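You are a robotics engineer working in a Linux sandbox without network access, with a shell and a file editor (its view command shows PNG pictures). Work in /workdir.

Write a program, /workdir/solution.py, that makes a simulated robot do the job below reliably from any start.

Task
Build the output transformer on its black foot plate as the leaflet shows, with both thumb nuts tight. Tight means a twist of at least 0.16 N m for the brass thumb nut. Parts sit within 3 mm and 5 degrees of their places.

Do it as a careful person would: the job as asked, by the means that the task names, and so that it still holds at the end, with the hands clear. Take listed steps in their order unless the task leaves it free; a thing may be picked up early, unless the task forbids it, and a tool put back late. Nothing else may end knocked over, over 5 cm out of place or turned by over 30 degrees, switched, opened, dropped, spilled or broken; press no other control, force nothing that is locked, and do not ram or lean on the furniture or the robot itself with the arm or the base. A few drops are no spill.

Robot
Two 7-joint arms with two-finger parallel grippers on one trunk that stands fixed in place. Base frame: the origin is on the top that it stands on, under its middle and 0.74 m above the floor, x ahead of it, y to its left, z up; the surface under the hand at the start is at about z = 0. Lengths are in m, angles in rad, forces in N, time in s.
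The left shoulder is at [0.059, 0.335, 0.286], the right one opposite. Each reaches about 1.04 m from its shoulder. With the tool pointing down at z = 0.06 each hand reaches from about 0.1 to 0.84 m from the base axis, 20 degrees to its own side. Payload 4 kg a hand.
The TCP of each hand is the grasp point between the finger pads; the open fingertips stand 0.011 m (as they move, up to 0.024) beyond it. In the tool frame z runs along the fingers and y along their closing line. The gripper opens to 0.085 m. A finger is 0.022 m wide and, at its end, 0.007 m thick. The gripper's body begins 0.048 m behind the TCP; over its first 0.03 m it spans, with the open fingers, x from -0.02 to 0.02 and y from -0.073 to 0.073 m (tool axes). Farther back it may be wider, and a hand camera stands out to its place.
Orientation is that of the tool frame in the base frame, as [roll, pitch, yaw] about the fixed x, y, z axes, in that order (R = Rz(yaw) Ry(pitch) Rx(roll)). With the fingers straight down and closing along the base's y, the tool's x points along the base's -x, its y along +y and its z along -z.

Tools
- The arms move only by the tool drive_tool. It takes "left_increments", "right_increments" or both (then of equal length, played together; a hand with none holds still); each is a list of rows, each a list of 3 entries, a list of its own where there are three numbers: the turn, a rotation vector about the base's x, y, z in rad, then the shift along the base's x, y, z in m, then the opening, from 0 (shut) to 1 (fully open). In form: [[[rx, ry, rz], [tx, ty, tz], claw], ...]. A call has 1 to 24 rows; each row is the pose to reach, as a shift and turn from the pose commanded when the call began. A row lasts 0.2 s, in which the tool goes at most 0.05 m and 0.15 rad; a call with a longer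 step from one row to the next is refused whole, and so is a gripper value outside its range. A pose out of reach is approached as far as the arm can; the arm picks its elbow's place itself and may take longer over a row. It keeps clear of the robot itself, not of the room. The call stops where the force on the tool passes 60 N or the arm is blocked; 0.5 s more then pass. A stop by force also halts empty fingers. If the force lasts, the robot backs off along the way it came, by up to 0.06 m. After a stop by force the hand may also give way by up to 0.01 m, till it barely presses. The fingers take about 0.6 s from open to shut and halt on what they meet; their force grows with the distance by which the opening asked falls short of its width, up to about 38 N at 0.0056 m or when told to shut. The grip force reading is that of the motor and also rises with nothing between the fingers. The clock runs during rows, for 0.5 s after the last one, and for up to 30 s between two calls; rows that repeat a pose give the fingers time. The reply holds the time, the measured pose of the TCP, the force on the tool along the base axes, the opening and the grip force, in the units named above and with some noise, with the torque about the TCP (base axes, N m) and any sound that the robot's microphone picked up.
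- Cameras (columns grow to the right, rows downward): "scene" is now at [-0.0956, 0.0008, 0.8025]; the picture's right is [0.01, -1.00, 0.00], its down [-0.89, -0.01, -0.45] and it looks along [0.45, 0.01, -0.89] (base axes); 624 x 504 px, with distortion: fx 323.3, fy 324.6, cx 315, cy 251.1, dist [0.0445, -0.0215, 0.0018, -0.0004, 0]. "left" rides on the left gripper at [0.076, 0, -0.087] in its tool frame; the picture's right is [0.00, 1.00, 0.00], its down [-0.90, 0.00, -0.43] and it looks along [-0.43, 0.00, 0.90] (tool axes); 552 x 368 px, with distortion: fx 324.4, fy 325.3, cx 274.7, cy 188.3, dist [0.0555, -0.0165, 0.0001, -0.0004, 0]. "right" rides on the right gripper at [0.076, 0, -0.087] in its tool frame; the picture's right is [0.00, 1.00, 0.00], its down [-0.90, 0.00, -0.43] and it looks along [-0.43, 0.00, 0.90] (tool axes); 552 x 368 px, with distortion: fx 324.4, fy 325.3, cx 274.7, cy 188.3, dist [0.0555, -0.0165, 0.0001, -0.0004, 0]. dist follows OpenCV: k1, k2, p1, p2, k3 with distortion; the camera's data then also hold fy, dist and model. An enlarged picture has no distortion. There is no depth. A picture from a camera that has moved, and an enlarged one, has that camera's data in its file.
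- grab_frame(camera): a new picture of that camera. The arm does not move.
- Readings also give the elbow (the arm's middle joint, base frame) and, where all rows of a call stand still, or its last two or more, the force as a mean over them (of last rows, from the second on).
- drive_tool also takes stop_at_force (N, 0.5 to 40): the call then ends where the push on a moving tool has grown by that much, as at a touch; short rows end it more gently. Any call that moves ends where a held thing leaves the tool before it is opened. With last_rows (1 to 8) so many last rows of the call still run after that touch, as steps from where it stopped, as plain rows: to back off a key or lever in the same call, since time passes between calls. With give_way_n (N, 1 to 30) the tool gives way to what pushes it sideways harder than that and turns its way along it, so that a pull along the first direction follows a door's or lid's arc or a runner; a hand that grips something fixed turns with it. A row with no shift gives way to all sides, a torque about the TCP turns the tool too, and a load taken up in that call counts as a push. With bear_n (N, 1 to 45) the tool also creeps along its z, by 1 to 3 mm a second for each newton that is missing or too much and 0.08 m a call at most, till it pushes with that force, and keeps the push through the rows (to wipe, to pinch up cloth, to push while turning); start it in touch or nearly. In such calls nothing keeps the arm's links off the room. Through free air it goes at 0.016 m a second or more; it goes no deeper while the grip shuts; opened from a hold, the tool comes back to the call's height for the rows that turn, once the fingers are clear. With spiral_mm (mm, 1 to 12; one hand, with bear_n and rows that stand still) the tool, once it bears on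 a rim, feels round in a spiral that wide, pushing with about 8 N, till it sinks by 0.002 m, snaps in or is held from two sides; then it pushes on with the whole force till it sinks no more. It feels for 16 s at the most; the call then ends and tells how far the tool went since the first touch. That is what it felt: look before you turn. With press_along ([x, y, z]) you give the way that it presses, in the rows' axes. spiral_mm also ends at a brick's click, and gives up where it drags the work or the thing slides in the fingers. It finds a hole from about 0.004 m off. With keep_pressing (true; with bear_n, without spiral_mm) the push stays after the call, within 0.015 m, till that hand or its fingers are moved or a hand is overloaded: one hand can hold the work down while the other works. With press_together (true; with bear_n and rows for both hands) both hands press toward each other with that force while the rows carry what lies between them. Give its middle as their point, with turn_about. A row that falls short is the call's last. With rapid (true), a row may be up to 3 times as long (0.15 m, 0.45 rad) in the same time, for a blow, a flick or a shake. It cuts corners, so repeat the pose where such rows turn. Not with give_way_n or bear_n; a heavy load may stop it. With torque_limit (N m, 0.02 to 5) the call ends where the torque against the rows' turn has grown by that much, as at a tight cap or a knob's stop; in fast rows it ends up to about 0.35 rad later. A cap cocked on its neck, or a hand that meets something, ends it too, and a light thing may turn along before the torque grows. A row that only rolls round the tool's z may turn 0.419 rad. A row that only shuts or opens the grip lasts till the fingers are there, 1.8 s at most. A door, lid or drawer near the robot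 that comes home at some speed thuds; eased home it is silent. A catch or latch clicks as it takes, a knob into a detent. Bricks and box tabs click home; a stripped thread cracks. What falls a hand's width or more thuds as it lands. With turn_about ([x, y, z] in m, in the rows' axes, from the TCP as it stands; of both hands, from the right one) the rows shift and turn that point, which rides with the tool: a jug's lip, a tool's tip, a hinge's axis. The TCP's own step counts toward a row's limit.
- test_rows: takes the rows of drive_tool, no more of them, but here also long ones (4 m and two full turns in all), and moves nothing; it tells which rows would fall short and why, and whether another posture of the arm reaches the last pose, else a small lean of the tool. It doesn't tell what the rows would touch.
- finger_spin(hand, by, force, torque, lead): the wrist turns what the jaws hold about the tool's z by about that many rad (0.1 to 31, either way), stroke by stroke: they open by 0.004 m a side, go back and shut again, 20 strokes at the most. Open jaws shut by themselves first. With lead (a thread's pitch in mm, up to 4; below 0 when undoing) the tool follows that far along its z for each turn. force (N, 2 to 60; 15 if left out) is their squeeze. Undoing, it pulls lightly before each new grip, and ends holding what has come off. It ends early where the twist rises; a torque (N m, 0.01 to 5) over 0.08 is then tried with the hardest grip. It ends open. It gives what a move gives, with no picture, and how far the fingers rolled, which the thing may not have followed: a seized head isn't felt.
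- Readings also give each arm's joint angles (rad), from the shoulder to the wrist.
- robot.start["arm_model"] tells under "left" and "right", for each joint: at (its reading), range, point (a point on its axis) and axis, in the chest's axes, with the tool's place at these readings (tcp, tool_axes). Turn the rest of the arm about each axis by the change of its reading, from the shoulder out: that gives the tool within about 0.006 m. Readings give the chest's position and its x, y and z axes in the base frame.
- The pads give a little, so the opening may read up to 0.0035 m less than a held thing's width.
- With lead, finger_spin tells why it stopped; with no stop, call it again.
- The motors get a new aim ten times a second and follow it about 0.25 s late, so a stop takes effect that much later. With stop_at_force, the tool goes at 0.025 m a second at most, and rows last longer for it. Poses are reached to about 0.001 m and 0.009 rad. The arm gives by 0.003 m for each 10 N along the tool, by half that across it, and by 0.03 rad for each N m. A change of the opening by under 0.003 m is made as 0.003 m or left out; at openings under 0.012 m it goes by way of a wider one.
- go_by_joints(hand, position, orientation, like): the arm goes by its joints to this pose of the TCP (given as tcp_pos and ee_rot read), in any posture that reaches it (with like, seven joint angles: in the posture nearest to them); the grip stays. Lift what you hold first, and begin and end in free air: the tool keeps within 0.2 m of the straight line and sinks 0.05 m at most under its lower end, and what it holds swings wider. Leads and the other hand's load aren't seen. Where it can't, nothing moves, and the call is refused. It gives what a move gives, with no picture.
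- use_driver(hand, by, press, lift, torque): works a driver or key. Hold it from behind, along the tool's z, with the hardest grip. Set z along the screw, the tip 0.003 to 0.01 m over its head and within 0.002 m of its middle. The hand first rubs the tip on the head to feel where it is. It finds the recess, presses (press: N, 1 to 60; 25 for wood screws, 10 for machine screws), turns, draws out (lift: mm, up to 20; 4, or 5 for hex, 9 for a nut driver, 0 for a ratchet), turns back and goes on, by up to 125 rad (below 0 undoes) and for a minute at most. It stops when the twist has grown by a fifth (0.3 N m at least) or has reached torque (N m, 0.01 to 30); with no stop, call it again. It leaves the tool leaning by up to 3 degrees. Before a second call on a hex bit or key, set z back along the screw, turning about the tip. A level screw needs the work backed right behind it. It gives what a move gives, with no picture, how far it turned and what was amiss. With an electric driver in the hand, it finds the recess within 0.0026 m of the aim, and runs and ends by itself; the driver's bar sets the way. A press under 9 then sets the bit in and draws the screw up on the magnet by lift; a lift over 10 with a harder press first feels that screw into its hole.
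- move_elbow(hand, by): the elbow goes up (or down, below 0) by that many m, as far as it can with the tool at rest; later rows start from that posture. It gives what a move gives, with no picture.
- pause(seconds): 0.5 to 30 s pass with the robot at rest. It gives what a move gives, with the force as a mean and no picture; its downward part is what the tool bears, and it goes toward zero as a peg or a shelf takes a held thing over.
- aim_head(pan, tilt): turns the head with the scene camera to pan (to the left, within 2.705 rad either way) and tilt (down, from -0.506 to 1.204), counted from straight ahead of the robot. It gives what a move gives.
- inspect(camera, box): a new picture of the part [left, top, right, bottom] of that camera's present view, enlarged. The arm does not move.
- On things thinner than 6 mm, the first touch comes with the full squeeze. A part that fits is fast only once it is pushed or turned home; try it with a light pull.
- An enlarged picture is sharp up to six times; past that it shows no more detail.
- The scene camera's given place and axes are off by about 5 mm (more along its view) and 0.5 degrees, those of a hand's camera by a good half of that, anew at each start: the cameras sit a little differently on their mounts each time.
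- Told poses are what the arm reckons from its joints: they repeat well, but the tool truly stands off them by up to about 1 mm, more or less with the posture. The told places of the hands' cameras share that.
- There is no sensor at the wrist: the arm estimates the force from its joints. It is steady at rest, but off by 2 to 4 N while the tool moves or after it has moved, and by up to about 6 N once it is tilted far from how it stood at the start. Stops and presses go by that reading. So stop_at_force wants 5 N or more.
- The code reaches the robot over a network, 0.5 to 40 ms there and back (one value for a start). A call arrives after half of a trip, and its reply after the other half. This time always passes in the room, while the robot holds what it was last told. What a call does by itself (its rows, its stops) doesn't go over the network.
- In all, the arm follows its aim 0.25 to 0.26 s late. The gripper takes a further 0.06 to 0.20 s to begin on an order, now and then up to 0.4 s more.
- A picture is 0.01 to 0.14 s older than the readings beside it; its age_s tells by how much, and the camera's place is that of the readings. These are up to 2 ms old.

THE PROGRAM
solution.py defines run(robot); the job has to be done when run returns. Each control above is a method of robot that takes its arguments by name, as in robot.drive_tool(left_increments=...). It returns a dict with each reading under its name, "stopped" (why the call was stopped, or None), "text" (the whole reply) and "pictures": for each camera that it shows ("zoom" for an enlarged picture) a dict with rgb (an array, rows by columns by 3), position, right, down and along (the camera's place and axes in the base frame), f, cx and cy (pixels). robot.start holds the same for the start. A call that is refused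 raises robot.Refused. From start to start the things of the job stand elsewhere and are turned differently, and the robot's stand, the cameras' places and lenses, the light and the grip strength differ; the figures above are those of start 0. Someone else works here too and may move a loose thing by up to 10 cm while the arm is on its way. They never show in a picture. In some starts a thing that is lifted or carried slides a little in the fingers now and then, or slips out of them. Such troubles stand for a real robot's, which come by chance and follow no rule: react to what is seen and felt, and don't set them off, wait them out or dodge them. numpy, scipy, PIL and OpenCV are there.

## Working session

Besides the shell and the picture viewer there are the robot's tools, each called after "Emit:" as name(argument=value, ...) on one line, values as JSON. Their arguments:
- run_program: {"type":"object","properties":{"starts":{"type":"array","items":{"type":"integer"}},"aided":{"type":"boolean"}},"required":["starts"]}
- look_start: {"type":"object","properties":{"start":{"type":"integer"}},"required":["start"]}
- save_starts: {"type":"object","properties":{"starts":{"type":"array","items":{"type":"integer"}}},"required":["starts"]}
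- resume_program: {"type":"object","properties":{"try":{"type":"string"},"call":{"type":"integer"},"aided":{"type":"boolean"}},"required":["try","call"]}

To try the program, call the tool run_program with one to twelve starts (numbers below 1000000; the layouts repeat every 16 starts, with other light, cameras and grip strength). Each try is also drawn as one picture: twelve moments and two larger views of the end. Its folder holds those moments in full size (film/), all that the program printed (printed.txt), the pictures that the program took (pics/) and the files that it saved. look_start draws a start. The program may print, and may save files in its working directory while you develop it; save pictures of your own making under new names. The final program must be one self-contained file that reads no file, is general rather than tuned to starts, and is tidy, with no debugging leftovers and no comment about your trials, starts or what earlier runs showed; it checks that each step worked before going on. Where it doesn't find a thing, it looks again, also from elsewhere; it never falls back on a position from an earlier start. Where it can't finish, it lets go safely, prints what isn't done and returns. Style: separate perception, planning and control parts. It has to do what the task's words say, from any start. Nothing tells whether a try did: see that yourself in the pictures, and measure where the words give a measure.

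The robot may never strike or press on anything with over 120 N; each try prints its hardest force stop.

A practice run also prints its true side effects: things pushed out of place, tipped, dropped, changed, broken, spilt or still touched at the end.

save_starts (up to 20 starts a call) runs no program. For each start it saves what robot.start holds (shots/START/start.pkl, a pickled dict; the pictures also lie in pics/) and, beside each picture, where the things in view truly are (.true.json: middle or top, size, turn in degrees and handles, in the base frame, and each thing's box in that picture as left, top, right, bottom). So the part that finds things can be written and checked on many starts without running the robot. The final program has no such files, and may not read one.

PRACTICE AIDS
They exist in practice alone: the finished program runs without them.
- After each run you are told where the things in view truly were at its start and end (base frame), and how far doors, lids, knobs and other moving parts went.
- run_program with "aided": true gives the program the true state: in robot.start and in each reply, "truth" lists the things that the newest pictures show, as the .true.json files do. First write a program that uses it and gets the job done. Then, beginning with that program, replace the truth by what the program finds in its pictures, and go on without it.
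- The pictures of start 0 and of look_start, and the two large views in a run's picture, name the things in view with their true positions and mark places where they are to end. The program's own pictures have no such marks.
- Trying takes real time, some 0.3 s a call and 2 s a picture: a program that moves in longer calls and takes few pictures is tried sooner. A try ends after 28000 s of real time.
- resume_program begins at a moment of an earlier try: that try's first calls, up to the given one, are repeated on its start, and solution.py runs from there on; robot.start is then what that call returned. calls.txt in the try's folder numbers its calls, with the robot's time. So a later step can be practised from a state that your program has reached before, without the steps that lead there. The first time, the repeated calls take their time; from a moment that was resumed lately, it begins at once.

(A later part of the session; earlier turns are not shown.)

```bash
cd /workdir && cat src/00* src/10_geometry.py src/20_models.py
```

```text
import collections
import copy
import functools
import itertools
import math
import re

import cv2
import numpy as np
from scipy.optimize import least_squares
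from scipy.spatial.transform import Rotation

MM = 0.001
EX, EY, EZ = np.eye(3)
SIDES = (-1, 1)


# ======================================================================================
# Geometry: poses are 4 x 4 matrices, lengths are in metres
# ======================================================================================

def unit(v):
    v = np.asarray(v, float)
    return v / np.maximum(np.linalg.norm(v, axis=-1, keepdims=True), 1e-12)


def norm(v):
    return float(np.linalg.norm(v))


def rot(vector):
    return Rotation.from_rotvec(vector).as_matrix()


def rotvec(matrix):
    return Rotation.from_matrix(matrix[:3, :3]).as_rotvec()


def pose(position=(0, 0, 0), rotation=np.eye(3)):
    T = np.eye(4)
    T[:3, :3], T[:3, 3] = rotation, position
    return T


def turn(vector):
    return pose(rotation=rot(vector))


def inverse(T):
    return pose(-T[:3, :3].T @ T[:3, 3], T[:3, :3].T)


def apply(T, points):
    return np.asarray(points) @ T[:3, :3].T + T[:3, 3]


def shifted(T, shift):
    return pose(T[:3, 3] + shift, T[:3, :3])


def nudged(T, step):
    """T shifted by step[:3] and turned about its own origin by step[3:], in base axes."""
    return pose(T[:3, 3] + step[:3], rot(step[3:]) @ T[:3, :3])


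def difference(A, B):
    """The step with which nudged(B, step) is A."""
    return np.r_[A[:3, 3] - B[:3, 3], rotvec(A[:3, :3] @ B[:3, :3].T)]


def swing(a, b):
    """The smallest rotation that takes the direction a to the direction b."""
    axis = np.cross(unit(a), unit(b))
    return rot(unit(axis) * math.atan2(norm(axis), unit(a) @ unit(b)))


def angle_between(a, b):
    return math.acos(np.clip(unit(a) @ unit(b), -1, 1))


def heading(T):
    return math.atan2(T[1, 0], T[0, 0])


def on_table(T):
    return pose(T[:3, 3] * [1, 1, 0], rot(EZ * heading(T)))


def tilt_of(tool):
    """How far a tool leans from pointing straight down."""
    return angle_between(tool[:3, 2], -EZ)


def grid(*axes):
    return np.stack(np.meshgrid(*axes, indexing="ij"), -1).reshape(-1, len(axes))


class Slab:
    """A box with rounded upright corners, given in mm; a cylinder is its roundest case.

    outlined: whether its edges are looked for in pictures; rims: which of its lower and upper rim are sharp
    """

    def __init__(self, length, width, bottom, top, radius=0.0, x=0.0, y=0.0, outlined=True, rims=SIDES):
        self.centre = np.array([x, y, (bottom + top) / 2]) * MM
        self.half = np.array([length, width, top - bottom]) * MM / 2
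        self.radius = radius * MM
        self.outlined, self.rims = outlined, rims
        self.round = radius * 2 >= max(length, width)

    def side_distance(self, points):
        """Signed distance of the points from the outline, seen along z."""
        a = np.abs(points[..., 0] - self.centre[0]) - self.half[0] + self.radius
        b = np.abs(points[..., 1] - self.centre[1]) - self.half[1] + self.radius
        return np.hypot(np.maximum(a, 0), np.maximum(b, 0)) + np.minimum(np.maximum(a, b), 0) - self.radius

    def distance(self, points):
        """Signed distance of the points from the surface."""
        side, end = self.side_distance(points), np.abs(points[..., 2] - self.centre[2]) - self.half[2]
        return np.hypot(np.maximum(side, 0), np.maximum(end, 0)) + np.minimum(np.maximum(side, end), 0)

    def rim(self, step):
        """Points round the outline at mid height, and the outward normals there."""
        inner = self.half[:2] - self.radius
        points, normals = [], []
        for k in range(4):
            out = np.round([math.cos(k * math.pi / 2), math.sin(k * math.pi / 2)])
            along = np.array([-out[1], out[0]])
            reach = abs(along @ inner)
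            count = int(round(2 * reach / step))
            for s in (np.arange(count) + 0.5) / max(count, 1):
                points.append(out * self.half[:2] + along * reach * (2 * s - 1))
                normals.append(out)
            count = max(6 if self.round else 1, int(round(self.radius * math.pi / 2 / step))) if self.radius else 0
            for s in (np.arange(count) + 0.5) / max(count, 1):
                normal = out * math.cos(s * math.pi / 2) + along * math.sin(s * math.pi / 2)
                points.append((out + along) * inner + normal * self.radius)
                normals.append(normal)
        flat = np.zeros((len(points), 1))
        return np.hstack([points, flat]) + self.centre, np.hstack([normals, flat])

    def heights(self, step):
        count = max(1, int(round(2 * self.half[2] / step)))
        return ((np.arange(count) + 0.5) / count * 2 - 1) * self.half[2]

    def creases(self, step, rims):
        """Points on the edges, each with the normals of the two faces that meet there."""
        points, normals = self.rim(step)
        found = [(points + s * self.half[2] * EZ, normals, np.tile(s * EZ, (len(points), 1))) for s in rims]
        if not self.radius:
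            z = self.heights(step)[:, None]
            for sx, sy in itertools.product(SIDES, repeat=2):
                corner = self.centre + self.half * [sx, sy, 0]
                found.append((corner + z * EZ, np.tile(sx * EX, (len(z), 1)), np.tile(sy * EY, (len(z), 1))))
        return found

    def limbs(self, eye, step):
        """Points on the two lines along which a cylinder turns away from the eye."""
        dx, dy = eye[:2] - self.centre[:2]
        if math.hypot(dx, dy) < 2 * self.radius:
            return np.zeros((0, 3))
        spread = math.acos(self.radius / math.hypot(dx, dy))
        z = self.heights(step)[:, None]
        angles = math.atan2(dy, dx) + np.array([-spread, spread])
        return np.vstack([self.centre + self.radius * np.array([math.cos(a), math.sin(a), 0]) + z * EZ
                          for a in angles])


def cylinder(diameter, bottom, top, **options):
    return Slab(diameter, diameter, bottom, top, diameter / 2, **options)


class Shape:
    """Slabs joined together, less some through holes, with the edges that a camera can see.

    step: the spacing of the points on its edges; grain: the size of a knurl or other detail that is left out
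    """

    def __init__(self, solids, holes=(), step=2.0, grain=0.0):
        self.solids, self.holes, self.step, self.grain = list(solids), list(holes), step * MM, grain * MM
        self.low = np.min([s.centre - s.half for s in self.solids], axis=0)
        self.high = np.max([s.centre + s.half for s in self.solids], axis=0)
        self.corners = grid(*zip(self.low, self.high))
        self.reach = float(np.linalg.norm(self.corners, axis=1).max())
        self.points, self.tangents = self.edges([(s, s.rims) for s in self.solids + self.holes if s.outlined])
        self.skin = self.edges([(s, SIDES) for s in self.solids])[0]

    def inside(self):
        """Points spread through the material, in no order."""
        cells = grid(*[np.linspace(a + 0.9 * MM, b - 0.9 * MM, count) for a, b, count in zip(self.low, self.high, (12, 9, 6))])
        return np.random.default_rng(0).permutation(cells[self.distance(cells) < -0.8 * MM])

    def edges(self, slabs):
        """Points and tangents on those edges of the slabs (each with its rims) that are edges of the whole."""
        drawn = [crease for slab, rims in slabs for crease in slab.creases(self.step, rims)]
        points, first, second = [np.vstack(column) for column in zip(*drawn)] if drawn else np.zeros((3, 0, 3))
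        filled = sum(self.distance(points + 0.1 * MM * (a * first + b * second)) < 0
                     for a, b in itertools.product(SIDES, repeat=2))
        real = filled % 2 == 1
        return points[real], np.cross(first, second)[real]

    def distance(self, points):
        d = self.solids[0].distance(points)
        for solid in self.solids[1:]:
            d = np.minimum(d, solid.distance(points))
        for hole in self.holes:
            d = np.maximum(d, -hole.side_distance(points))
        return d

    def touches(self, points, margin):
        """Whether any of the points is nearer to this shape than the margin."""
        near = points[((points > self.low - margin) & (points < self.high + margin)).all(axis=1)]
        return len(near) > 0 and self.distance(near).min() < margin

    def hides(self, points, eye):
        """Which of the points have this shape between them and the eye (all in its own frame)."""
        rays = eye - points
        rays = np.where(np.abs(rays) < 1e-9, 1e-9, rays)
        length = np.linalg.norm(rays, axis=1)
        hidden = np.zeros(len(points), bool)
        for solid in self.solids:
            a = (solid.centre - solid.half - points) / rays
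            b = (solid.centre + solid.half - points) / rays
            enter = np.maximum(np.minimum(a, b).max(axis=1), 0.3 * MM / length)
            leave = np.minimum(np.maximum(a, b).min(axis=1), 1)
            cut = np.flatnonzero((leave > enter) & ~hidden)
            if len(cut):
                t = enter[cut, None] + (leave - enter)[cut, None] * np.linspace(0.03, 0.97, 9)
                samples = points[cut, None] + t[..., None] * rays[cut, None]
                d = solid.distance(samples)
                for hole in self.holes:
                    d = np.maximum(d, -hole.side_distance(samples))
                hidden[cut] = (d < -0.02 * MM).any(axis=1)
        return hidden

    def edges_seen_from(self, eye):
        points, tangents = [self.points], [self.tangents]
        for solid in self.solids:
            if solid.round and solid.outlined:
                limbs = solid.limbs(eye, self.step)
                limbs = limbs[self.distance(limbs) > -0.05 * MM]
                points.append(limbs)
                tangents.append(np.tile(EZ, (len(limbs), 1)))
        points, tangents = np.vstack(points), np.vstack(tangents)
        seen = ~self.hides(points, eye)
        return points[seen], tangents[seen]


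def collide(first, A, second, B, margin):
    """Whether two shapes at the poses A and B are nearer to each other than the margin."""
    relative = inverse(B) @ A
    if norm(np.maximum(np.maximum(second.low - relative[:3, 3], relative[:3, 3] - second.high), 0)) > first.reach + margin:
        return False
    return (second.touches(apply(relative, first.skin), margin)
            or first.touches(apply(inverse(relative), second.skin), margin))


# ======================================================================================
# Models of the kit, the bench and the hand (slabs and depths in mm)
# ======================================================================================

STUD_X = 58
STUD_TOP = 118
PINS_X = range(-35, 36, 14)
PITCH = 1.0
BOARD_TOP = 9

# The foot plate's frame lies on the table under its middle, x along the line of the studs.
FOOT = Shape(
    [Slab(150, 70, 9, 15)]
    + [Slab(94.8, 5, 15, 20, y=s * 14.9) for s in SIDES] + [Slab(5, 24.8, 15, 20, x=s * 44.9) for s in SIDES]
    + [Slab(126, 13, 9, 15, y=s * 41.5, outlined=False) for s in SIDES]
    + [Slab(13, 46, 9, 15, x=s * 81.5, outlined=False) for s in SIDES]
    + [cylinder(11, 15, 20, x=s * STUD_X, outlined=False) for s in SIDES]
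    + [cylinder(5.85, 20, STUD_TOP - 2, x=s * STUD_X, rims=()) for s in SIDES]
    + [cylinder(3.9, STUD_TOP - 2, STUD_TOP, x=s * STUD_X, rims=(1,)) for s in SIDES], step=2.5)

# The kit board's frame lies on the table under its middle, x to the right and y away from the robot.
BOARD = Shape([Slab(620, 280, 0, BOARD_TOP)], step=8)
BOARD_BULK = Shape([Slab(619, 279, 0, BOARD_TOP - 1.5, outlined=False)], step=100)
FOOT_POCKET = pose([0, -60 * MM, 0])
BEYOND_MAT = Shape([Slab(100, 1200, 0, 70, x=-435), Slab(600, 1200, 0, 135, x=-785), Slab(270, 1200, 0, 45, x=520)], step=20)
WALL = Shape([Slab(400, 3000, 0, 2000, x=860, outlined=False)], step=500)

LEAFLET = Shape([Slab(420, 297, -2, 0, y=148.5), Slab(420, 20, -16, -2, y=10, outlined=False)], step=10)
LEAFLET_LEAN, LEAFLET_FOOT = 1.035, 13 * MM
TABLE = Shape([Slab(3000, 3000, -100, 0, outlined=False)], step=500)
MAST_FOOT = Shape([Slab(140, 52, 0, 110, x=2), cylinder(104, 0, 20)], step=10)
MAST = Shape([*MAST_FOOT.solids, Slab(70, 50, 110, 650, x=-10)], step=10)
ARM_FOOT = Shape([cylinder(94, 0, 290)], step=10)
ARM_BASE = Shape([*ARM_FOOT.solids, cylinder(130, 220, 350)], step=10)

UPRIGHT, ON_END, ON_SIDE, INVERTED = np.eye(3), rot(EY * math.pi / 2), rot(EX * math.pi / 2), rot(EX * math.pi)

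# Colours as log(red / green), log(green / blue) and how far they may stray with the light.
GREY, RED, YELLOW, BROWN = (0.03, 0.1, 0.27), (0.95, 0.15, 0.45), (0.25, 1.1, 0.5), (0.55, 0.5, 0.25)


class Kind:
    """A sort of part. Its frame lies in its middle, x along its length and z up as it is built in.

    closings: the axes along which the jaws can close on it
    depths:   the most and the least that the fingertips may reach past its middle
    rests:    the ways it can lie, each with the number of quarter turns that then stand it upright
    lean:     how far the tool may lean while it is built in
    thin:     whether, lying flat, it has to be taken with the fingertips on the surface
    clarity:  the share of its edges that a good picture shows
    """

    def __init__(self, name, colour, shape, closings, depths, rests,
                 lean=0.3, two_faced=True, turned=False, thin=False, clarity=0.9):
        self.name, self.colour, self.shape, self.closings, self.rests = name, colour, shape, closings, rests
        self.depths = np.linspace(*depths, min(7, 1 + round((depths[0] - depths[1]) / 1.5))) * MM
        self.lean, self.turned, self.thin, self.clarity = lean, turned, thin, clarity
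        self.size = shape.high - shape.low
        spins = [rot(EZ * a) for a in np.radians(np.arange(0, 360, 15 if turned else 180))]
        faces = [UPRIGHT, INVERTED] if two_faced else [UPRIGHT]
        self.symmetries = [pose(rotation=spin @ face) for face in faces for spin in spins]

    def turns_left(self, T):
        """How many quarter turns a part that lies like this is from upright."""
        ups = np.array([S[:3, :3].T @ T[2, :3] for S in self.symmetries])
        return max(self.rests, key=lambda rest: (ups @ rest[0][2]).max())[1]

    def nearest(self, T, other):
        """Of the poses that look the same as T, the one most like another."""
        alike = max((T @ S for S in self.symmetries), key=lambda P: np.trace(P[:3, :3].T @ other[:3, :3]))
        return pose(T[:3, 3], swing(other[:3, 2], alike[:3, 2]) @ other[:3, :3]) if self.turned else alike

    def height(self, rotation):
        """How high its middle lies over a level surface."""
        return float(-(self.shape.skin @ rotation[2]).min())


BOBBIN = Shape([Slab(54, 48, 4, 5.5, 5), Slab(52, 46, -4, 4, 5, outlined=False), Slab(54, 48, -5.5, -4, 5)],
               [Slab(29.2, 25.2, -5.5, 5.5)])
STUD_HOLES = [cylinder(6.9, -2, 2, x=s * STUD_X) for s in SIDES]

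CORE = Kind("core", GREY,
            Shape([Slab(84, 24, -28, -14), Slab(28, 24, -14, 28)] + [Slab(14, 24, -14, 28, x=s * 35) for s in SIDES]),
            (EY, EZ), (4, -14), [(UPRIGHT, 0), (ON_END, 1), (ON_SIDE, 2), (INVERTED, 2)], two_faced=False)
WASHER = Kind("washer", GREY, Shape([Slab(54, 48, -1, 1, 5)], [Slab(29.2, 25.2, -1, 1)]),
              (EY, EX), (5, -0.6), [(UPRIGHT, 0)], thin=True, clarity=0.84)
RED_COIL, YELLOW_COIL = (Kind(name, colour, BOBBIN, (EY, EX), (4, -2), [(UPRIGHT, 0), (ON_END, 1), (ON_SIDE, 1)], clarity=0.75)
                         for name, colour in (("red coil", RED), ("yellow coil", YELLOW)))
BAR = Kind("core bar", GREY, Shape([Slab(84, 24, -7, 7)]), (EY, EZ), (5, -4), [(UPRIGHT, 0), (ON_END, 1), (ON_SIDE, 2)])
CLAMP = Kind("clamp", GREY,
             Shape([Slab(140, 34, -2, 2, 3)] + [Slab(80, 3.5, -8, -2, y=s * 15, outlined=False) for s in SIDES], STUD_HOLES, 2.5),
             (EY,), (6.5, 2), [(UPRIGHT, 0)], two_faced=False, clarity=0.85)
SPACER = Kind("spacer", GREY, Shape([cylinder(14, -8, 8)], [cylinder(6.8, -8, 8)], 1.0),
              (EY,), (6, -1.5), [(UPRIGHT, 0), (ON_SIDE, 1)], lean=0.85, turned=True)
TERMINAL = Kind("terminal board", BROWN,
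                Shape([Slab(140, 36, -2, 2, 3)] + [cylinder(5, 2, 8, x=x, outlined=False) for x in PINS_X], STUD_HOLES, 2.5),
                (EY,), (7.5, 0.4), [(UPRIGHT, 0)], two_faced=False, thin=True)
NUT = Kind("thumb nut", YELLOW, Shape([cylinder(23.2, -3, 7), cylinder(12, -7, -3)], [cylinder(6.5, -7, 7)], 1.2, 0.45),
           (EY,), (-1, -2.5), [(UPRIGHT, 0), (ON_SIDE, 1), (INVERTED, 2)],
           lean=0.05, two_faced=False, turned=True, clarity=0.8)

# The wooden stands on the kit board: what each is for, its shape and its place.
STANDS = ([(WASHER, Shape([Slab(50, 34, BOARD_TOP, 23)]), pose([0.262, y, 0])) for y in (-0.085, 0, 0.085)]
          + [(kind, Shape([Slab(90, 18, BOARD_TOP, 23)]), pose([x, 0.075, 0])) for kind, x in ((CLAMP, -0.09), (TERMINAL, 0.09))])


class Step:
    """A step of the leaflet: the part, its middle over the foot plate, and the top of what it is slid on to."""

    def __init__(self, kind, height, guide_top, x=0):
        self.kind = kind
        self.seat = pose([x * MM, 0, height * MM])
        self.travel = max(0.0, (guide_top - height) * MM - kind.shape.low[2]) if guide_top else 0.0
        self.tolerance = np.array([1.6, 1.0, 3, 50, 50, 25] if kind is BAR else [2.4, 2.4, 3, 70, 70, 70]) / 1000

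    @property
    def landmarks(self):
        """Groups of points to look at when aiming, in the foot plate's frame."""
        if self.kind in (SPACER, NUT):
            return [self.seat[:3, 3] * EX + grid([0], [0], [STUD_TOP - 20, STUD_TOP]) * MM]
        if self.kind in (CLAMP, TERMINAL):
            return [grid([s * STUD_X], [0], [STUD_TOP - 20, STUD_TOP]) * MM for s in SIDES]
        if self.kind is CORE:
            return [grid([-STUD_X, STUD_X], [-25, 25], [15, 20]) * MM]
        if self.kind is BAR:
            return [grid([-STUD_X, STUD_X], [-15, 15], [60, STUD_TOP]) * MM]
        return [grid([-42, 42], [-12, 12], [50, 71]) * MM]

    def admits(self, seat, T):
        """Whether a part at the pose T counts as being in its seat."""
        off = inverse(seat) @ self.kind.nearest(T, seat)
        return bool((np.abs(difference(off, np.eye(4))) < self.tolerance).all())


STEPS = [Step(CORE, 43, 20),
         Step(WASHER, 30.1, 71), Step(RED_COIL, 36.9, 71),
         Step(WASHER, 43.5, 71), Step(YELLOW_COIL, 50.2, 71),
         Step(WASHER, 56.8, 71), Step(RED_COIL, 63.5, 71),
         Step(BAR, 78, None), Step(CLAMP, 87, STUD_TOP),
         *(Step(SPACER, 97, STUD_TOP, s * STUD_X) for s in SIDES),
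         Step(TERMINAL, 107, STUD_TOP),
         *(Step(NUT, 116, STUD_TOP, s * STUD_X) for s in SIDES)]

FULL_OPENING = 0.085
PALM = Shape([Slab(40, 146, -95, -47), cylinder(76, -140, -93), Slab(24, 40, -122, -79, x=-42),
              Slab(37, 32, -116, -79, x=80), Slab(125, 90, -175, -138, 20, x=18)], step=6)


def fingertip(opening):
    """How far the fingertips stand beyond the TCP: they swing on an arc as they close."""
    return (24.6 - 55 * (1 - math.sqrt(1 - ((opening / MM / 2 - 4.5) / 57.15) ** 2))) * MM


@functools.cache
def _fingers(opening_mm):
    half, tip = opening_mm / 2, fingertip(opening_mm * MM) / MM
    slabs = [Slab(22, 7, tip - 37.5, tip, y=s * (half + 3.5)) for s in SIDES]
    slabs += [Slab(15, 6, tip - 38, tip - 6, y=s * (half + 10)) for s in SIDES]
    slabs += [Slab(36, 32, -47, tip - 37.5, y=s * (half + 16)) for s in SIDES]
    return Shape(slabs, step=3)


def fingers(opening):
    return _fingers(round(min(opening, FULL_OPENING) / MM))cat: 'src/00*': No such file or directory
```

```bash
cd /workdir && cat src/10_geometry.py src/20_models.py >/dev/null; cat src/30_vision.py
```

```text
# ======================================================================================
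# Perception: fitting a model's edges to pictures
# ======================================================================================

BINS = 8     # directions into which edges are sorted for a search
GLARE = 150  # how bright the weakest channel of a clipped pixel is when its colour is lost


def camera_pose(picture):
    axes = np.column_stack([picture["right"], picture["down"], picture["along"]])
    return pose(picture["position"], Rotation.from_matrix(axes).as_matrix())


class View:
    """A picture without distortion, its camera, and the known things that can hide others in it."""

    def __init__(self, picture, correction=np.eye(4), blockers=()):
        rgb = np.asarray(picture["rgb"], np.float32)
        self.f, self.centre = picture["f"], np.array([picture["cx"], picture["cy"]])
        self.size = np.array(rgb.shape[1::-1])
        if picture.get("dist") is not None:
            wanted = np.array([[self.f, 0, self.centre[0]], [0, self.f, self.centre[1]], [0, 0, 1]])
            given = wanted.copy()
            given[1, 1] = picture["fy"]
            maps = cv2.initUndistortRectifyMap(given, np.array(picture["dist"]), None, wanted,
                                               tuple(self.size.tolist()), cv2.CV_32FC1)
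            rgb = cv2.remap(rgb, *maps, cv2.INTER_CUBIC, borderMode=cv2.BORDER_REPLICATE)
        self.rgb = rgb
        self.gain = 150 / max(np.percentile(rgb[::4, ::4].mean(axis=2), 75), 40)
        self.told = camera_pose(picture)
        self.camera = self.told @ correction
        self.blockers, self.slop = list(blockers), 0.2 * MM
        self.cache, self.unexplained = {}, np.ones(rgb.shape[:2], np.float32)

    @property
    def eye(self):
        return self.camera[:3, 3]

    def relative_to(self, T):
        """The same picture, with all places reckoned in the frame T."""
        view, back = copy.copy(self), inverse(T)
        view.camera, view.blockers = back @ self.camera, [(shape, back @ P) for shape, P in self.blockers]
        return view

    def without(self, known):
        """The same picture, with known things taken as hiding others and left out of searches."""
        view = copy.copy(self)
        view.blockers, view.cache, view.unexplained = self.blockers + list(known), {}, self.unexplained.copy()
        for shape, T in view.blockers:
            for solid in (solid for solid in shape.solids if solid.outlined):
                rim = solid.rim(3 * MM)
                points = apply(T, np.vstack([rim[0] + 2 * MM * rim[1] + s * solid.half[2] * EZ for s in SIDES]))
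                if self.depth(points).min() > 0.02:
                    cv2.fillConvexPoly(view.unexplained, cv2.convexHull(self.project(points).astype(np.int32)), 0)
        return view

    def project(self, points):
        c = (np.asarray(points) - self.eye) @ self.camera[:3, :3]
        return c[..., :2] / np.maximum(c[..., 2:], 0.01) * self.f + self.centre

    def depth(self, points):
        return np.maximum((np.asarray(points) - self.eye) @ self.camera[:3, 2], 0.01)

    def scale(self, point):
        """Pixels per metre at that point."""
        return self.f / float(self.depth(point))

    def on_plane(self, pixels, z):
        pixels = np.asarray(pixels, float)
        rays = np.concatenate([(pixels - self.centre) / self.f, np.ones_like(pixels[..., :1])], axis=-1)
        rays = rays @ self.camera[:3, :3].T
        toward = math.copysign(1, z - self.eye[2])
        return self.eye + rays * abs(z - self.eye[2]) / np.maximum(toward * rays[..., 2:], 0.05)

    def frames(self, pixels, margin=2):
        return ((pixels >= margin) & (pixels <= self.size - 1 - margin)).all(axis=-1)

    def blocked(self, points):
        hidden = np.zeros(len(points), bool)
        rays = points - self.eye
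        for shape, T in self.blockers:
            share = np.clip(rays @ (T[:3, 3] - self.eye) / (rays * rays).sum(axis=1), 0, 1)
            near = ~hidden & (np.linalg.norm(self.eye + share[:, None] * rays - T[:3, 3], axis=1) < shape.reach)
            if near.any():
                back = inverse(T)
                hidden[near] = shape.hides(apply(back, points[near]), apply(back, self.eye))
        return hidden

    def smoothed(self, sigma):
        level = max(0, round(2 * math.log2(sigma / 0.8)))
        if level not in self.cache:
            self.cache[level] = cv2.GaussianBlur(self.rgb * np.float32(self.gain), (0, 0), 0.8 * 2 ** (level / 2))
        return self.cache[level]

    def colours(self, points):
        pixels = self.project(points)
        pixels = np.round(pixels[self.frames(pixels)]).astype(int)
        return self.rgb[pixels[:, 1], pixels[:, 0]]

    def shrunk(self, cell):
        """The picture in cells of about that many pixels."""
        key = ("shrunk", max(0, round(3 * math.log2(cell))))
        if key not in self.cache:
            size = np.maximum(np.round(self.size / 2 ** (key[1] / 3)).astype(int), 8)
            self.cache[key] = cv2.resize(self.smoothed(0.8), tuple(size.tolist()), interpolation=cv2.INTER_AREA)
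        return self.cache[key]

    def edge_maps(self, cell, faintest):
        """For cells of about that many pixels: how well an edge of each direction is borne out."""
        small = self.shrunk(cell)
        key = ("edges", small.shape, faintest)
        if key not in self.cache:
            gx, gy = (cv2.Sobel(small, cv2.CV_32F, *order) / 8 for order in ((1, 0), (0, 1)))
            c, s = (gx * gx - gy * gy).sum(axis=2), 2 * (gx * gy).sum(axis=2)
            energy = np.hypot(c, s) + 1e-6
            strength = energy / (energy + max(faintest, 12 * np.median(energy)))
            strength *= cv2.resize(self.unexplained, small.shape[1::-1], interpolation=cv2.INTER_AREA)
            maps = []
            for k in range(BINS):
                agree = (1 + (c * math.cos(2 * math.pi * k / BINS) + s * math.sin(2 * math.pi * k / BINS)) / energy) / 2
                maps.append(cv2.GaussianBlur((strength * agree ** 6).astype(np.float32), (0, 0), 0.9))
            self.cache[key] = np.array(maps) - 0.5 * np.mean(maps, axis=0)
        return self.cache[key]

    def colour_map(self, cell, colour):
        """For cells of about that many pixels: how like the colour each is. Glare tells nothing."""
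        small = self.shrunk(cell)
        key = ("colour", small.shape, colour)
        if key not in self.cache:
            likeness = np.where(glaring(small / self.gain), 0.7, 1 / (1 + stray(small, colour) ** 6))
            self.cache[key] = likeness.astype(np.float32)
        return self.cache[key]


def glaring(rgb):
    return (rgb.max(axis=-1) > 245) & (rgb.min(axis=-1) > GLARE)


def stray(rgb, colour):
    """How far pixels are from a colour, in units of what the light can make of it."""
    red, green, blue = np.moveaxis(np.log(np.maximum(rgb, 1)), -1, 0)
    return np.hypot(red - green - colour[0], green - blue - colour[1]) / colour[2]


def outline(view, shape, T, use_blockers=True):
    """The edge points of a shape that a view shows: in the base frame, as pixels, and their normals."""
    points, tangents = shape.edges_seen_from(apply(inverse(T), view.eye))
    points, tangents = apply(T, points), tangents @ T[:3, :3].T
    pixels = view.project(points)
    along = view.project(points + 0.1 * MM * tangents) - pixels
    keep = np.linalg.norm(along, axis=1) > 0.25 * 0.1 * MM * view.f / view.depth(points)
    if use_blockers:
        keep &= view.frames(pixels, 3)
        keep[keep] = ~view.blocked(points[keep])
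    along = unit(along[keep])
    return points[keep], pixels[keep], np.column_stack([-along[:, 1], along[:, 0]])


def nearest_edges(view, pixels, normals, reach, grain):
    """How far along each normal (pixels) the likeliest edge of the picture lies; nan where there is none."""
    spacing = max(0.5, reach / 10, grain)
    image = view.smoothed(max(0.8, spacing))
    count = math.ceil(reach / spacing)
    steps = np.arange(-count - 2, count + 3) * spacing
    along = np.column_stack([normals[:, 1], -normals[:, 0]]) * max(1.5, 2 * spacing)
    lines = []
    for side in (-1, 0, 1):
        at = (pixels[:, None] + side * along[:, None] + steps[:, None] * normals[:, None]).astype(np.float32)
        lines.append(cv2.remap(image, at[..., 0], at[..., 1], cv2.INTER_CUBIC, borderMode=cv2.BORDER_REPLICATE))
    profile = sum(lines) / 3
    slope = np.linalg.norm(profile[:, 2:] - profile[:, :-2], axis=2)
    across = np.linalg.norm(lines[2] - lines[0], axis=2)[:, 2:-2] * spacing / max(1.5, 2 * spacing)
    before, here, after = slope[:, :-2], slope[:, 1:-1], slope[:, 2:]
    floor = 3.0 * max(1.0, math.sqrt(spacing / 0.5))
    peaks = (here >= before) & (here > after) & (here > floor) & (here > 2 * across)
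    merit = peaks * here / (here + 4 * floor) * np.exp(-(steps[2:-2] / reach) ** 2)
    rows, best = np.arange(len(pixels)), merit.argmax(axis=1)
    a, b, c = before[rows, best], here[rows, best], after[rows, best]
    offsets = steps[2:-2][best] + 0.5 * spacing * (a - c) / np.minimum(a - 2 * b + c, -1e-6)
    return np.where(merit[rows, best] > 0, offsets, np.nan)


def claimed_by_another(pixels, normals, offsets, gap):
    """Which of the edges found lie nearer to another edge of the model than to their own."""
    found = pixels + np.nan_to_num(offsets)[:, None] * normals
    along = np.column_stack([normals[:, 1], -normals[:, 0]])
    off = np.abs(found @ normals.T - (pixels * normals).sum(axis=1))
    beside = np.abs(found @ along.T - (pixels * along).sum(axis=1)) < gap
    rival = beside & (np.abs(normals @ normals.T) > 0.95) & (off < 0.7 * np.abs(offsets)[:, None] - 0.3)
    return rival.any(axis=1)


class Fit:
    """A pose that was found, the share of the model's edges (its ends above all) that bear it out, and how sure it is."""

    def __init__(self, T, quality, information):
        self.T, self.quality, self.information, self.merit = T, quality, information, None


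def spread(shift, lift, tip, spin):
    """Standard deviations of a pose: level shift, height, tilt and heading."""
    return np.array([shift, shift, lift, tip, tip, spin])


def refine(shape, T, views, sigma, reach=2.5 * MM, finest=0.4 * MM):
    """Draw the shape's edges on to those of the pictures, near the pose T. Each camera may be a little off."""
    expected, slips = T, np.zeros((len(views), 3))
    rounds = max(2, math.ceil(math.log(reach / finest) / math.log(1.45)))
    weights = np.diag(np.r_[sigma, np.repeat([view.slop for view in views], 3)] ** -2.0)
    step = np.zeros(len(weights))
    for now in [*np.geomspace(reach, finest, rounds), finest, finest]:
        step *= 0.15 / max(0.15, norm(step[3:6]))
        T, slips = nudged(T, step[:6]), slips + step[6:].reshape(-1, 3)
        terms = [edge_terms(view, shape, shifted(T, slip), now) for view, slip in zip(views, slips)]
        J, errors, limits, noise = [np.concatenate(column) for column in zip(*terms)]
        owners = np.repeat(np.eye(len(views)), [len(term[0]) for term in terms], axis=0)
        J = np.hstack([J, (owners[:, :, None] * J[:, None, :3]).reshape(len(J), slips.size)])
        errors = np.nan_to_num(errors, nan=1.0)
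        pull, step = weights @ np.r_[difference(expected, T), -slips.ravel()], np.zeros(len(weights))
        for _ in range(4):
            trust = np.maximum(1 - ((errors - J @ step) / limits) ** 2, 0) ** 2
            weighted = J.T * trust / noise ** 2
            information = weighted @ J
            step = np.linalg.solve(information + weights, weighted @ errors + pull)
    borne_out = np.abs(errors) < 0.6 * limits
    quality, ends = borne_out.sum() / max(len(J), 1), np.abs(J[:, :3] @ T[:3, 0]) > 0.6
    if ends.sum() > 15:
        quality = min(quality, borne_out[ends].mean() + 0.35)
    return Fit(T, float(quality), information[:6, :6])


def edge_terms(view, shape, T, reach):
    """For each edge point in view: its motion with the pose, its error, the error's limit and its noise (m)."""
    points, pixels, normals = outline(view, shape, T)
    if not len(points):
        return np.zeros((0, 6)), np.zeros(0), np.zeros(0), np.zeros(0)
    scale = view.f / view.depth(points)
    typical = float(np.median(scale))
    limit = max(reach * typical, 1.5 * shape.grain * typical, 1.3)
    offsets = nearest_edges(view, pixels, normals, limit, shape.grain * typical)
    offsets[claimed_by_another(pixels, normals, offsets, 0.55 * shape.step * typical)] = np.nan
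    slant = (normals * (pixels - view.centre)).sum(axis=1) / view.f
    motion = np.column_stack([normals, -slant]) @ view.camera[:3, :3].T
    J = np.hstack([motion, np.cross(points - T[:3, 3], motion)])
    noise = math.hypot(0.2 / typical, 0.04 * MM) * math.sqrt(max(len(points), 20) / 10)
    return J, offsets / scale, limit / scale, np.full(len(points), noise)


def search(view, shape, guesses, reach, cell, keep=4, colour=None, apart=0.0):
    """Slide each guessed pose over the picture, level and up to `reach` far; the best few that lie apart, with scores.

    Given a colour, the shape must be filled with it, and its edges must be borne out both along and across.
    """
    scale = view.scale(guesses[0][:3, 3])
    maps = view.edge_maps(cell * scale, min(150.0, 20 * (cell / MM) ** 2))
    if colour:
        maps = np.concatenate([maps, view.colour_map(cell * scale, colour)[None]])
    shrink = maps.shape[:0:-1] / view.size
    radius = math.ceil(reach * scale * shrink[0])
    maps = np.pad(maps, ((0, 0), (2 * radius, 2 * radius), (2 * radius, 2 * radius)))
    windows = np.lib.stride_tricks.sliding_window_view(maps, (2 * radius + 1,) * 2, axis=(1, 2))

    def mean_under(pixels, layers, most):
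        thin = slice(None, None, 1 + len(pixels) // most)
        cells = np.round((pixels[thin] + 0.5) * shrink - 0.5).astype(int) + radius
        near = ((cells >= 0) & (cells < windows.shape[2:0:-1])).all(axis=1)
        return windows[layers[thin][near], cells[near, 1], cells[near, 0]].sum(axis=0) / math.sqrt(max(1, near.sum() * len(near)))

    found = []
    for T in guesses:
        _, pixels, normals = outline(view, shape, T, use_blockers=False)
        angles = np.arctan2(normals[:, 1], normals[:, 0])
        layers = np.round(angles / math.pi * BINS).astype(int) % BINS
        if colour:
            lengthwise = np.cos(2 * angles - np.angle(np.exp(2j * angles).sum())) > 0
            along, across = (np.maximum(mean_under(pixels[which], layers[which], 70), 0) for which in (lengthwise, ~lengthwise))
            filled = mean_under(view.project(apply(T, shape.inside)), np.full(len(shape.inside), BINS), 23)
            scores = np.sqrt(along * across) * np.minimum(filled / 0.65, 1)
        else:
            scores = mean_under(pixels, layers, 150)
        row, column = np.unravel_index(scores.argmax(), scores.shape)
        pixel = view.project(T[:3, 3]) + (np.array([column, row]) - radius) / shrink
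        if scores[row, column] > 0:
            found.append((float(scores[row, column]), pose(view.on_plane(pixel, T[2, 3]), T[:3, :3])))
    best = []
    for score, T in sorted(found, key=lambda item: -item[0]):
        if len(best) < keep and all(norm(difference(T, other) * np.repeat([1, shape.reach], 3)) > apart for _, other in best):
            best.append((score, T))
    return best


def candidates(shape, guesses, views, sigma, reach, cell=1.0 * MM, keep=4, finest=0.4 * MM, colour=None):
    """The fits that a search from these guesses in the first view leads to."""
    leads = search(views[0], shape, guesses, reach, cell, keep, colour, 2.5 * cell) if guesses else []
    return [refine(shape, T, views, sigma, 2.5 * cell, finest) for _, T in leads]


def locate(*arguments, **options):
    """The best of the candidates, or None."""
    return max(candidates(*arguments, **options), key=lambda fit: fit.quality, default=None)


def calibrate(sightings):
    """A hand camera's true place on its mount, from fits of the foot plate seen from several sides."""
    slop = np.diag(spread(0.25 * MM, 0.25 * MM, 0.001, 0.001) ** 2)
    whiten = [np.linalg.cholesky(np.linalg.inv(np.linalg.inv(fit.information + np.eye(6)) + slop)).T
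              for _, fit in sightings]
    level = on_table(sightings[0][1].T)

    def misfit(x):
        correction, foot = pose(x[:3], rot(x[3:6])), nudged(level, x[6:])
        errors = [w @ difference(view.told @ correction @ inverse(view.camera) @ fit.T, foot)
                  for w, (view, fit) in zip(whiten, sightings)]
        return np.concatenate(errors + [x[:6] / spread(4 * MM, 7 * MM, 0.008, 0.008),
                                        x[6:] / spread(1, 0.7 * MM, 0.001, 1)])

    x = least_squares(misfit, np.zeros(12), x_scale=MM, loss="soft_l1", f_scale=2).x
    return pose(x[:3], rot(x[3:6])), nudged(level, x[6:])
```

```bash
cd /workdir && cat src/35_world.py src/37_survey.py
```

```text
# ======================================================================================
# Perception: where the parts are
# ======================================================================================

LOOSE = spread(0.01, 0.006, 0.15, 0.2)
KNOWN = spread(2 * MM, 1.5 * MM, 0.003, 0.01)
HELD = np.array([4 * MM, 1.2 * MM, 2 * MM, 0.015, 0.1, 0.015])
CERTAIN, SURE, LIKELY, POSSIBLE = 0.97, 0.88, 0.72, 0.55  # grades of merit


class Thing:
    """Something with a place, and the room to be left round it."""

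    def __init__(self, shape, T, margin=0.0):
        self.shape, self.T, self.margin = shape, T, margin


class Part(Thing):
    def __init__(self, kind, T):
        super().__init__(kind.shape, T, 1.5 * MM)
        self.kind, self.failed_grips = kind, []


class World:
    """What has been seen of the bench. The foot plate comes first among the things that are built."""

    def __init__(self, shoulders):
        self.table, self.mast = Thing(TABLE, pose()), Thing(MAST, pose(), 0.015)
        self.bases = [Thing(ARM_BASE, pose(shoulder * [1, 1, 0]), 0.015) for shoulder in shoulders]
        self.board = self.foot = self.clutter = None
        self.surfaces, self.furniture = [self.table], [self.mast]
        self.leaflets, self.stands, self.loose, self.built = [], [], [], []

    def furnish(self, board, leaflets):
        self.board, self.clutter = Thing(BOARD, board), Thing(BEYOND_MAT, board)
        self.surfaces = [self.table, self.board]
        self.stands = [Thing(shape, board @ T) for _, shape, T in STANDS]
        self.leaflets = [Thing(LEAFLET, T, 4 * MM) for T in leaflets]
        self.furniture = [self.mast, self.clutter, Thing(WALL, board, 0.02), *self.leaflets]

    def things(self, besides=None):
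        everything = self.surfaces + self.furniture + self.bases + self.stands + self.built + self.loose
        return [thing for thing in everything if thing is not besides]

    def blockers(self, besides=None):
        """The shapes that can hide something from a camera."""
        movable = [(thing.shape, thing.T) for thing in self.built + self.loose + self.leaflets if thing is not besides]
        return movable + [(BOARD_BULK, self.board.T), (MAST_FOOT, self.mast.T)] + [(ARM_FOOT, base.T) for base in self.bases]

    def missing(self):
        """How many parts of each kind are neither built in nor known to lie anywhere."""
        known = collections.Counter(part.kind for part in self.built[1:] + self.loose)
        return collections.Counter(step.kind for step in STEPS) - known

    def past_board(self, point):
        """How far a point lies beyond the board's rim (negative on the board), and the way outward there."""
        local = apply(inverse(self.board.T), point)
        beyond = np.abs(local[:2]) - BOARD.high[:2]
        axis = int(beyond.argmax())
        return float(beyond[axis]), self.board.T[:3, axis] * math.copysign(1, local[axis])

    def ground(self, point):
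        """The height of the board or the table under a point."""
        return BOARD_TOP * MM if self.past_board(point)[0] < 0 else 0.0

    def sunk(self, points):
        """How deep the deepest of the points lies in the table or the board; negative if all are above them."""
        over = BOARD.solids[0].side_distance(apply(inverse(self.board.T), points)) < -1 * MM
        return float((over * BOARD_TOP * MM - points[:, 2]).max())

    def floor(self, point):
        """The height of the uppermost fixed surface under a point."""
        tops = [thing.T[2, 3] + solid.centre[2] + solid.half[2] * thing.T[2, 2] for thing in self.stands + self.built
                for solid in thing.shape.solids if solid.side_distance(apply(inverse(thing.T), point)) < 0]
        return max(tops, default=self.ground(point))

    def rest(self, kind, R, point):
        """The pose of a part that lies over a point. On a stand, the clamp's lips hang down beside it."""
        floor = self.floor(point)
        if kind is CLAMP and R[2, 2] > 0.9 and floor > self.ground(point):
            return pose([*point[:2], floor + CLAMP.shape.high[2]], R)
        return lying(kind, R, point, floor)


@functools.cache
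def attitudes(kind, thoroughness):
    """Orientations to look for: 0 upright, 1 every way in which the part can lie level, 2 any way at all."""
    rests = [rest for rest, _ in kind.rests[:None if thoroughness else 1]]
    step = np.clip(4.5 * MM / kind.shape.reach, 0.06, 0.3) * (1.5 if thoroughness == 2 else 1)
    if thoroughness == 2:
        ups = unit(grid(*[[-1, -0.4, 0, 0.4, 1]] * 3))
        rests = [swing(up + 1e-6 * EX, EZ) for up in ups if norm(up) > 0.5]
    found = []
    for rest in rests:
        alike = np.array([rest @ S[:3, :3] for S in kind.symmetries])
        if all((alike[:, 2] @ other[2]).max() < 0.95 for other, _ in found):
            period = 2 * math.pi / (np.abs(alike[:, 2] - rest[2]).max(axis=1) < 0.01).sum()
            found.append((rest, np.arange(0, period, step) if period > 1 else [0.0]))
    return [rot(EZ * spin) @ rest for rest, spins in found for spin in spins]


def lying(kind, R, point, floor):
    return pose([*point[:2], floor + kind.height(R)], R)


def level_poses(kind, point, world):
    return [world.rest(kind, R, point) for R in attitudes(kind, 1)]


def slanting_poses(kind, point, world):
    """Ways in which a part with its middle over that point can lie with one side up on the board's rim."""
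    beyond, outward = world.past_board(point)
    poses = []
    for R in attitudes(kind, 1):
        reach = float((kind.shape.skin @ R.T @ outward).max())
        if -0.012 < beyond < reach + 0.012:
            for run in (1.8 * reach, 1.1 * reach):
                slope = math.asin(min(BOARD_TOP * MM / run, 0.8))
                poses.append(lying(kind, rot(np.cross(EZ, outward) * slope) @ R, point, 0))
    return poses


def share_shown(shape, T, view):
    """The share of a shape's edges that are within the picture and not behind anything known."""
    return len(outline(view, shape, T)[0]) / max(1, len(outline(view, shape, T, use_blockers=False)[0]))


def merit(kind, fit, view):
    """About 1 for a right fit; less where few edges bear it out, little of the part shows or its colour is wrong."""
    points = apply(fit.T, kind.shape.inside)
    colours = view.colours(points[~view.blocked(points)])
    colours = colours[~glaring(colours)]
    wrong = np.median(stray(colours, kind.colour)) - 1 if len(colours) > 0.1 * len(points) else 0.0
    return fit.quality / kind.clarity * min(1.0, share_shown(kind.shape, fit.T, view) / 0.6) - 0.5 * max(0.0, wrong)


def settled(kind, fit, views, world):
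    """The fit again with the part resting on the bench, and level if the pictures allow that."""
    view, up = views[0], fit.T[2, :3]
    axis = np.eye(3)[np.abs(up).argmax()]
    if kind.turned and not axis[2]:
        axis = unit(up * [1, 1, 0])
    R = swing(fit.T[:3, :3] @ axis * np.sign(axis @ up), EZ) @ fit.T[:3, :3]
    sunk = world.sunk(apply(fit.T, kind.shape.skin))
    options = [(fit.T[:3, :3], fit.T[2, 3] + sunk, 0.15)] if sunk > 1 * MM or len(views) == 1 else []
    if angle_between(R[2], up) < 0.05 + 1.5 * MM / kind.shape.reach + 0.3 * (len(views) == 1):
        options = [(R, world.rest(kind, R, fit.T[:3, 3])[2, 3], 0.003), (R, fit.T[2, 3], 0.003)][:1 + (sunk < 0)] + options
    for R, height, tip in options:
        if abs(height - fit.T[2, 3]) < 0.03 * view.depth(fit.T[:3, 3]):
            start = pose(view.on_plane(view.project(fit.T[:3, 3]), height), R)
            again = refine(kind.shape, start, views, spread(5 * MM, 0.6 * MM, tip, 0.1), 1.5 * MM)
            if again.quality > fit.quality - (0.12 if sunk > 2 * MM else 0.05):
                return again
    return fit


def follow(kind, T, views, world, reach=0.015, thoroughness=2):
    """Find a part near a pose; the newest picture comes first. None if it isn't there."""
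    point, cell = T[:3, 3], np.clip(kind.shape.reach / 25, 0.7 * MM, 1.5 * MM)
    stages = [lambda: [nudged(T, np.r_[0, 0, 0, EZ * a]) for a in (0, -0.1, 0.1)],
              lambda: level_poses(kind, point, world),
              lambda: slanting_poses(kind, point, world),
              lambda: [pose(point, R) for R in attitudes(kind, 2)]]

    def worth(fit):
        sunk = world.sunk(apply(fit.T, kind.shape.skin)) / views[0].depth(point)
        return merit(kind, fit, views[0]) - 8 * max(0.0, sunk - 0.02)

    best, to_beat = None, POSSIBLE
    for stage in stages[:4 if kind.turned else (1, 3, 4)[thoroughness]]:
        fit = max(candidates(kind.shape, stage(), views, LOOSE, reach, cell, 7, colour=kind.colour), key=worth, default=None)
        if fit is not None and worth(fit) > to_beat:
            best, to_beat = fit, worth(fit) + 0.03
        if to_beat > CERTAIN and not kind.turned:
            break
    if best is not None:
        best = settled(kind, best, views, world)
        best.T, best.merit = kind.nearest(best.T, T), merit(kind, best, views[0])
    return best


def find_in_hand(kind, expected, views):
    """Find a held part in pictures reckoned in the tool's frame. It may have slid or swung between the pads."""
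    best = refine(kind.shape, expected, views, HELD, 2.0 * MM)
    if best.quality < 0.7:
        pivot = pose(EZ * (fingertip(kind.size[1]) - 4 * MM))
        guesses = [shifted(pivot @ turn(EY * a) @ inverse(pivot) @ expected, EZ * z * MM)
                   for a in np.radians(np.arange(-48, 49, 4)) for z in (-3, 0, 3, 6, 10)]
        other = locate(kind.shape, guesses, views, HELD, 0.012, keep=6)
        best = other if other is not None and other.quality > best.quality + 0.03 else best
    return best


def find_near_seat(kind, seat, views):
    """Find a part that may have stuck on the way to its seat, or lies askew; None if it isn't there."""
    tips = [np.zeros(3)] + [a * seat[:3, axis] for axis in (0, 1) for a in (-0.4, -0.2, 0.2, 0.4)]
    guesses = [nudged(seat, np.r_[EZ * z * MM, tip + EZ * spin]) for z in range(0, 41, 4) for tip in tips
               for spin in ((0,) if kind.turned else (-0.12, 0, 0.12))]
    fit = locate(kind.shape, guesses, views, LOOSE, 0.02, keep=8, colour=kind.colour)
    return fit if fit is not None and merit(kind, fit, views[0]) > LIKELY else None


def find_known(shape, T, views):
    """Find something that is within a millimetre or two of a pose. Little of it may show, so no step is long."""
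    shifts = np.vstack([np.zeros(3), *(side * np.diag([1.2, 1.2, 2.0]) * MM for side in SIDES)])
    fits = [refine(shape, shifted(T, shift), views, KNOWN, 1.0 * MM) for shift in shifts]
    return max(fits, key=lambda fit: fit.quality - 30 * norm(fit.T[:3, 3] - T[:3, 3]))


# ======================================================================================
# Perception: searching the bench
# ======================================================================================

BENCH = spread(0.02, 0.02, 0.02, 0.05)


def find_board(view):
    places = grid(np.arange(0.2, 0.56, 0.07), np.arange(-0.35, 0.36, 0.07), np.arange(-0.3, 0.31, 0.05) - math.pi / 2)
    fit = locate(BOARD, [pose([x, y, 0], rot(EZ * a)) for x, y, a in places], [view],
                 spread(0.02, 0.006, 0.01, 0.05), 0.04, 0.006, 10, 0.003)
    return on_table(fit.T) if fit is not None and fit.quality > 0.5 else None


def find_leaflets(view, board):
    """The leaflets that lean behind the board and beside it."""
    fits = []
    for x in np.arange(-0.75, 0.2, 0.15):
        guesses = [board @ pose([x, 0.16, LEAFLET_FOOT], rot(EZ * a) @ rot(EX * LEAFLET_LEAN))
                   for a in np.arange(-0.3, 0.31, 0.03)]
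        fits.append(locate(LEAFLET, guesses, [view], np.array([0.02, 0.02, 0.002, 0.01, 0.01, 0.05]), 0.09, 0.006, 2, 0.003))
    found = []
    for fit in sorted(filter(None, fits), key=lambda fit: -fit.quality):
        if fit.quality > 0.6 and all(norm(fit.T[:3, 3] - T[:3, 3]) > 0.35 for T in found):
            found.append(fit.T)
    return found


def find_foot(view, expected, reach):
    guesses = [nudged(expected, np.r_[EZ * z, EZ * a]) for z in (-0.006, 0, 0.006) for a in (-0.025, 0, 0.025)]
    fit = locate(FOOT, guesses, [view], BENCH, reach, keep=3, finest=0.5 * MM)
    return fit if fit is not None and fit.quality > 0.5 else None


class Patch:
    """A level rectangle of the bench, given by its frame and half its sides."""

    def __init__(self, T, half):
        self.T, self.half = T, np.array(half)
        self.middle = T[:3, 3]
        self.corners = apply(T, grid(SIDES, SIDES, [0]) * [*half, 0])

    def split(self, columns, rows):
        half = self.half / [columns, rows]
        middles = (2 * grid(range(columns), range(rows)) + 1) * half - self.half
        return [Patch(self.T @ pose([x, y, 0]), half) for x, y in middles]

    def holds(self, point):
        return bool((np.abs(apply(inverse(self.T), point)[:2]) <= self.half).all())


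def leads(kind, sights, world, thoroughness):
    """Poses at which a part may lie, each with the view that suggests it: on its stand, then the likeliest first."""
    cell, found = np.clip(kind.shape.reach / 16, 1.2 * MM, 2.5 * MM), []
    stands = [world.board.T @ T for owner, _, T in STANDS if owner is kind]
    for view, windows in sights:
        for window in windows:
            ground = np.mean([world.ground(corner) for corner in window.corners])
            guesses = [lying(kind, R, window.middle, ground) for R in attitudes(kind, thoroughness)]
            scored = search(view, kind.shape, guesses, window.half.max() + 0.008, cell, 3, kind.colour, 0.4 * kind.shape.reach)
            for T in (T for T in stands if window.holds(T[:3, 3])):
                on_stand = search(view, kind.shape, [world.rest(kind, T[:3, :3], T[:3, 3])], 0.008, cell, 1, kind.colour)
                scored += [(score + 1, P) for score, P in on_stand]
            found += [(score, T, view) for score, T in scored]
    for _, T, view in sorted(found, key=lambda lead: -lead[0]):
        height = world.rest(kind, T[:3, :3], T[:3, 3])[2, 3]
        yield pose(view.on_plane(view.project(T[:3, 3]), height), T[:3, :3]), view


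def pick_out(sights, world, thoroughness, least, decoys):
    """Add missing parts of at least that merit to the world, from views given with the windows to search in them."""
    sights = [(view.without(world.blockers()), windows) for view, windows in sights]
    doubtful = []
    for kind in sorted(world.missing(), key=lambda kind: kind.colour is GREY):
        tried = [decoy for decoy in decoys if decoy.kind is kind]
        for T, view in leads(kind, sights, world, thoroughness if kind.turned else min(thoroughness, 1)):
            if not world.missing()[kind] or len(tried) > len(decoys) + (16, 10, 4)[thoroughness]:
                break
            if taken(Part(kind, T), tried + world.loose, 0.5):
                continue
            tried.append(Part(kind, T))
            fit = follow(kind, T, [view], world, 0.012, thoroughness)
            if fit is not None and fit.merit > least:
                part = Part(kind, fit.T)
                doubtful.append((fit.merit - 0.2 * taken(part, [world.clutter], 0.5), part))
                if doubtful[-1][0] > CERTAIN and not taken(part, world.built + world.loose):
                    world.loose.append(part)
    for worth, part in sorted(doubtful, key=lambda item: -item[0]):
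        if worth > least and world.missing()[part.kind] and not taken(part, world.built + world.loose + world.bases):
            world.loose.append(part)


def taken(part, others, share=0.15):
    """Whether a part would have to lie inside one of the others by that share of its bulk, or in its very place."""
    return any((other.shape.distance(apply(inverse(other.T) @ part.T, part.shape.inside)) < 0).mean() > share
               or (other.shape is part.shape and norm(part.T[:3, 3] - other.T[:3, 3]) < max(part.kind.size[2] / 2, 4 * MM))
               for other in others)


def forget_moved(views, world):
    """Drop those loose parts from the world that the views ought to show and don't."""
    for part in list(world.loose):
        shown = [view.without(world.blockers(part)) for view in views if view.frames(view.project(part.T[:3, 3]), 20)]
        view = max(shown, key=lambda view: share_shown(part.shape, part.T, view), default=None)
        if view is not None and share_shown(part.shape, part.T, view) > 0.8:
            if follow(part.kind, part.T, [view], world, 0.008, 0) is None:
                world.loose.remove(part)
```

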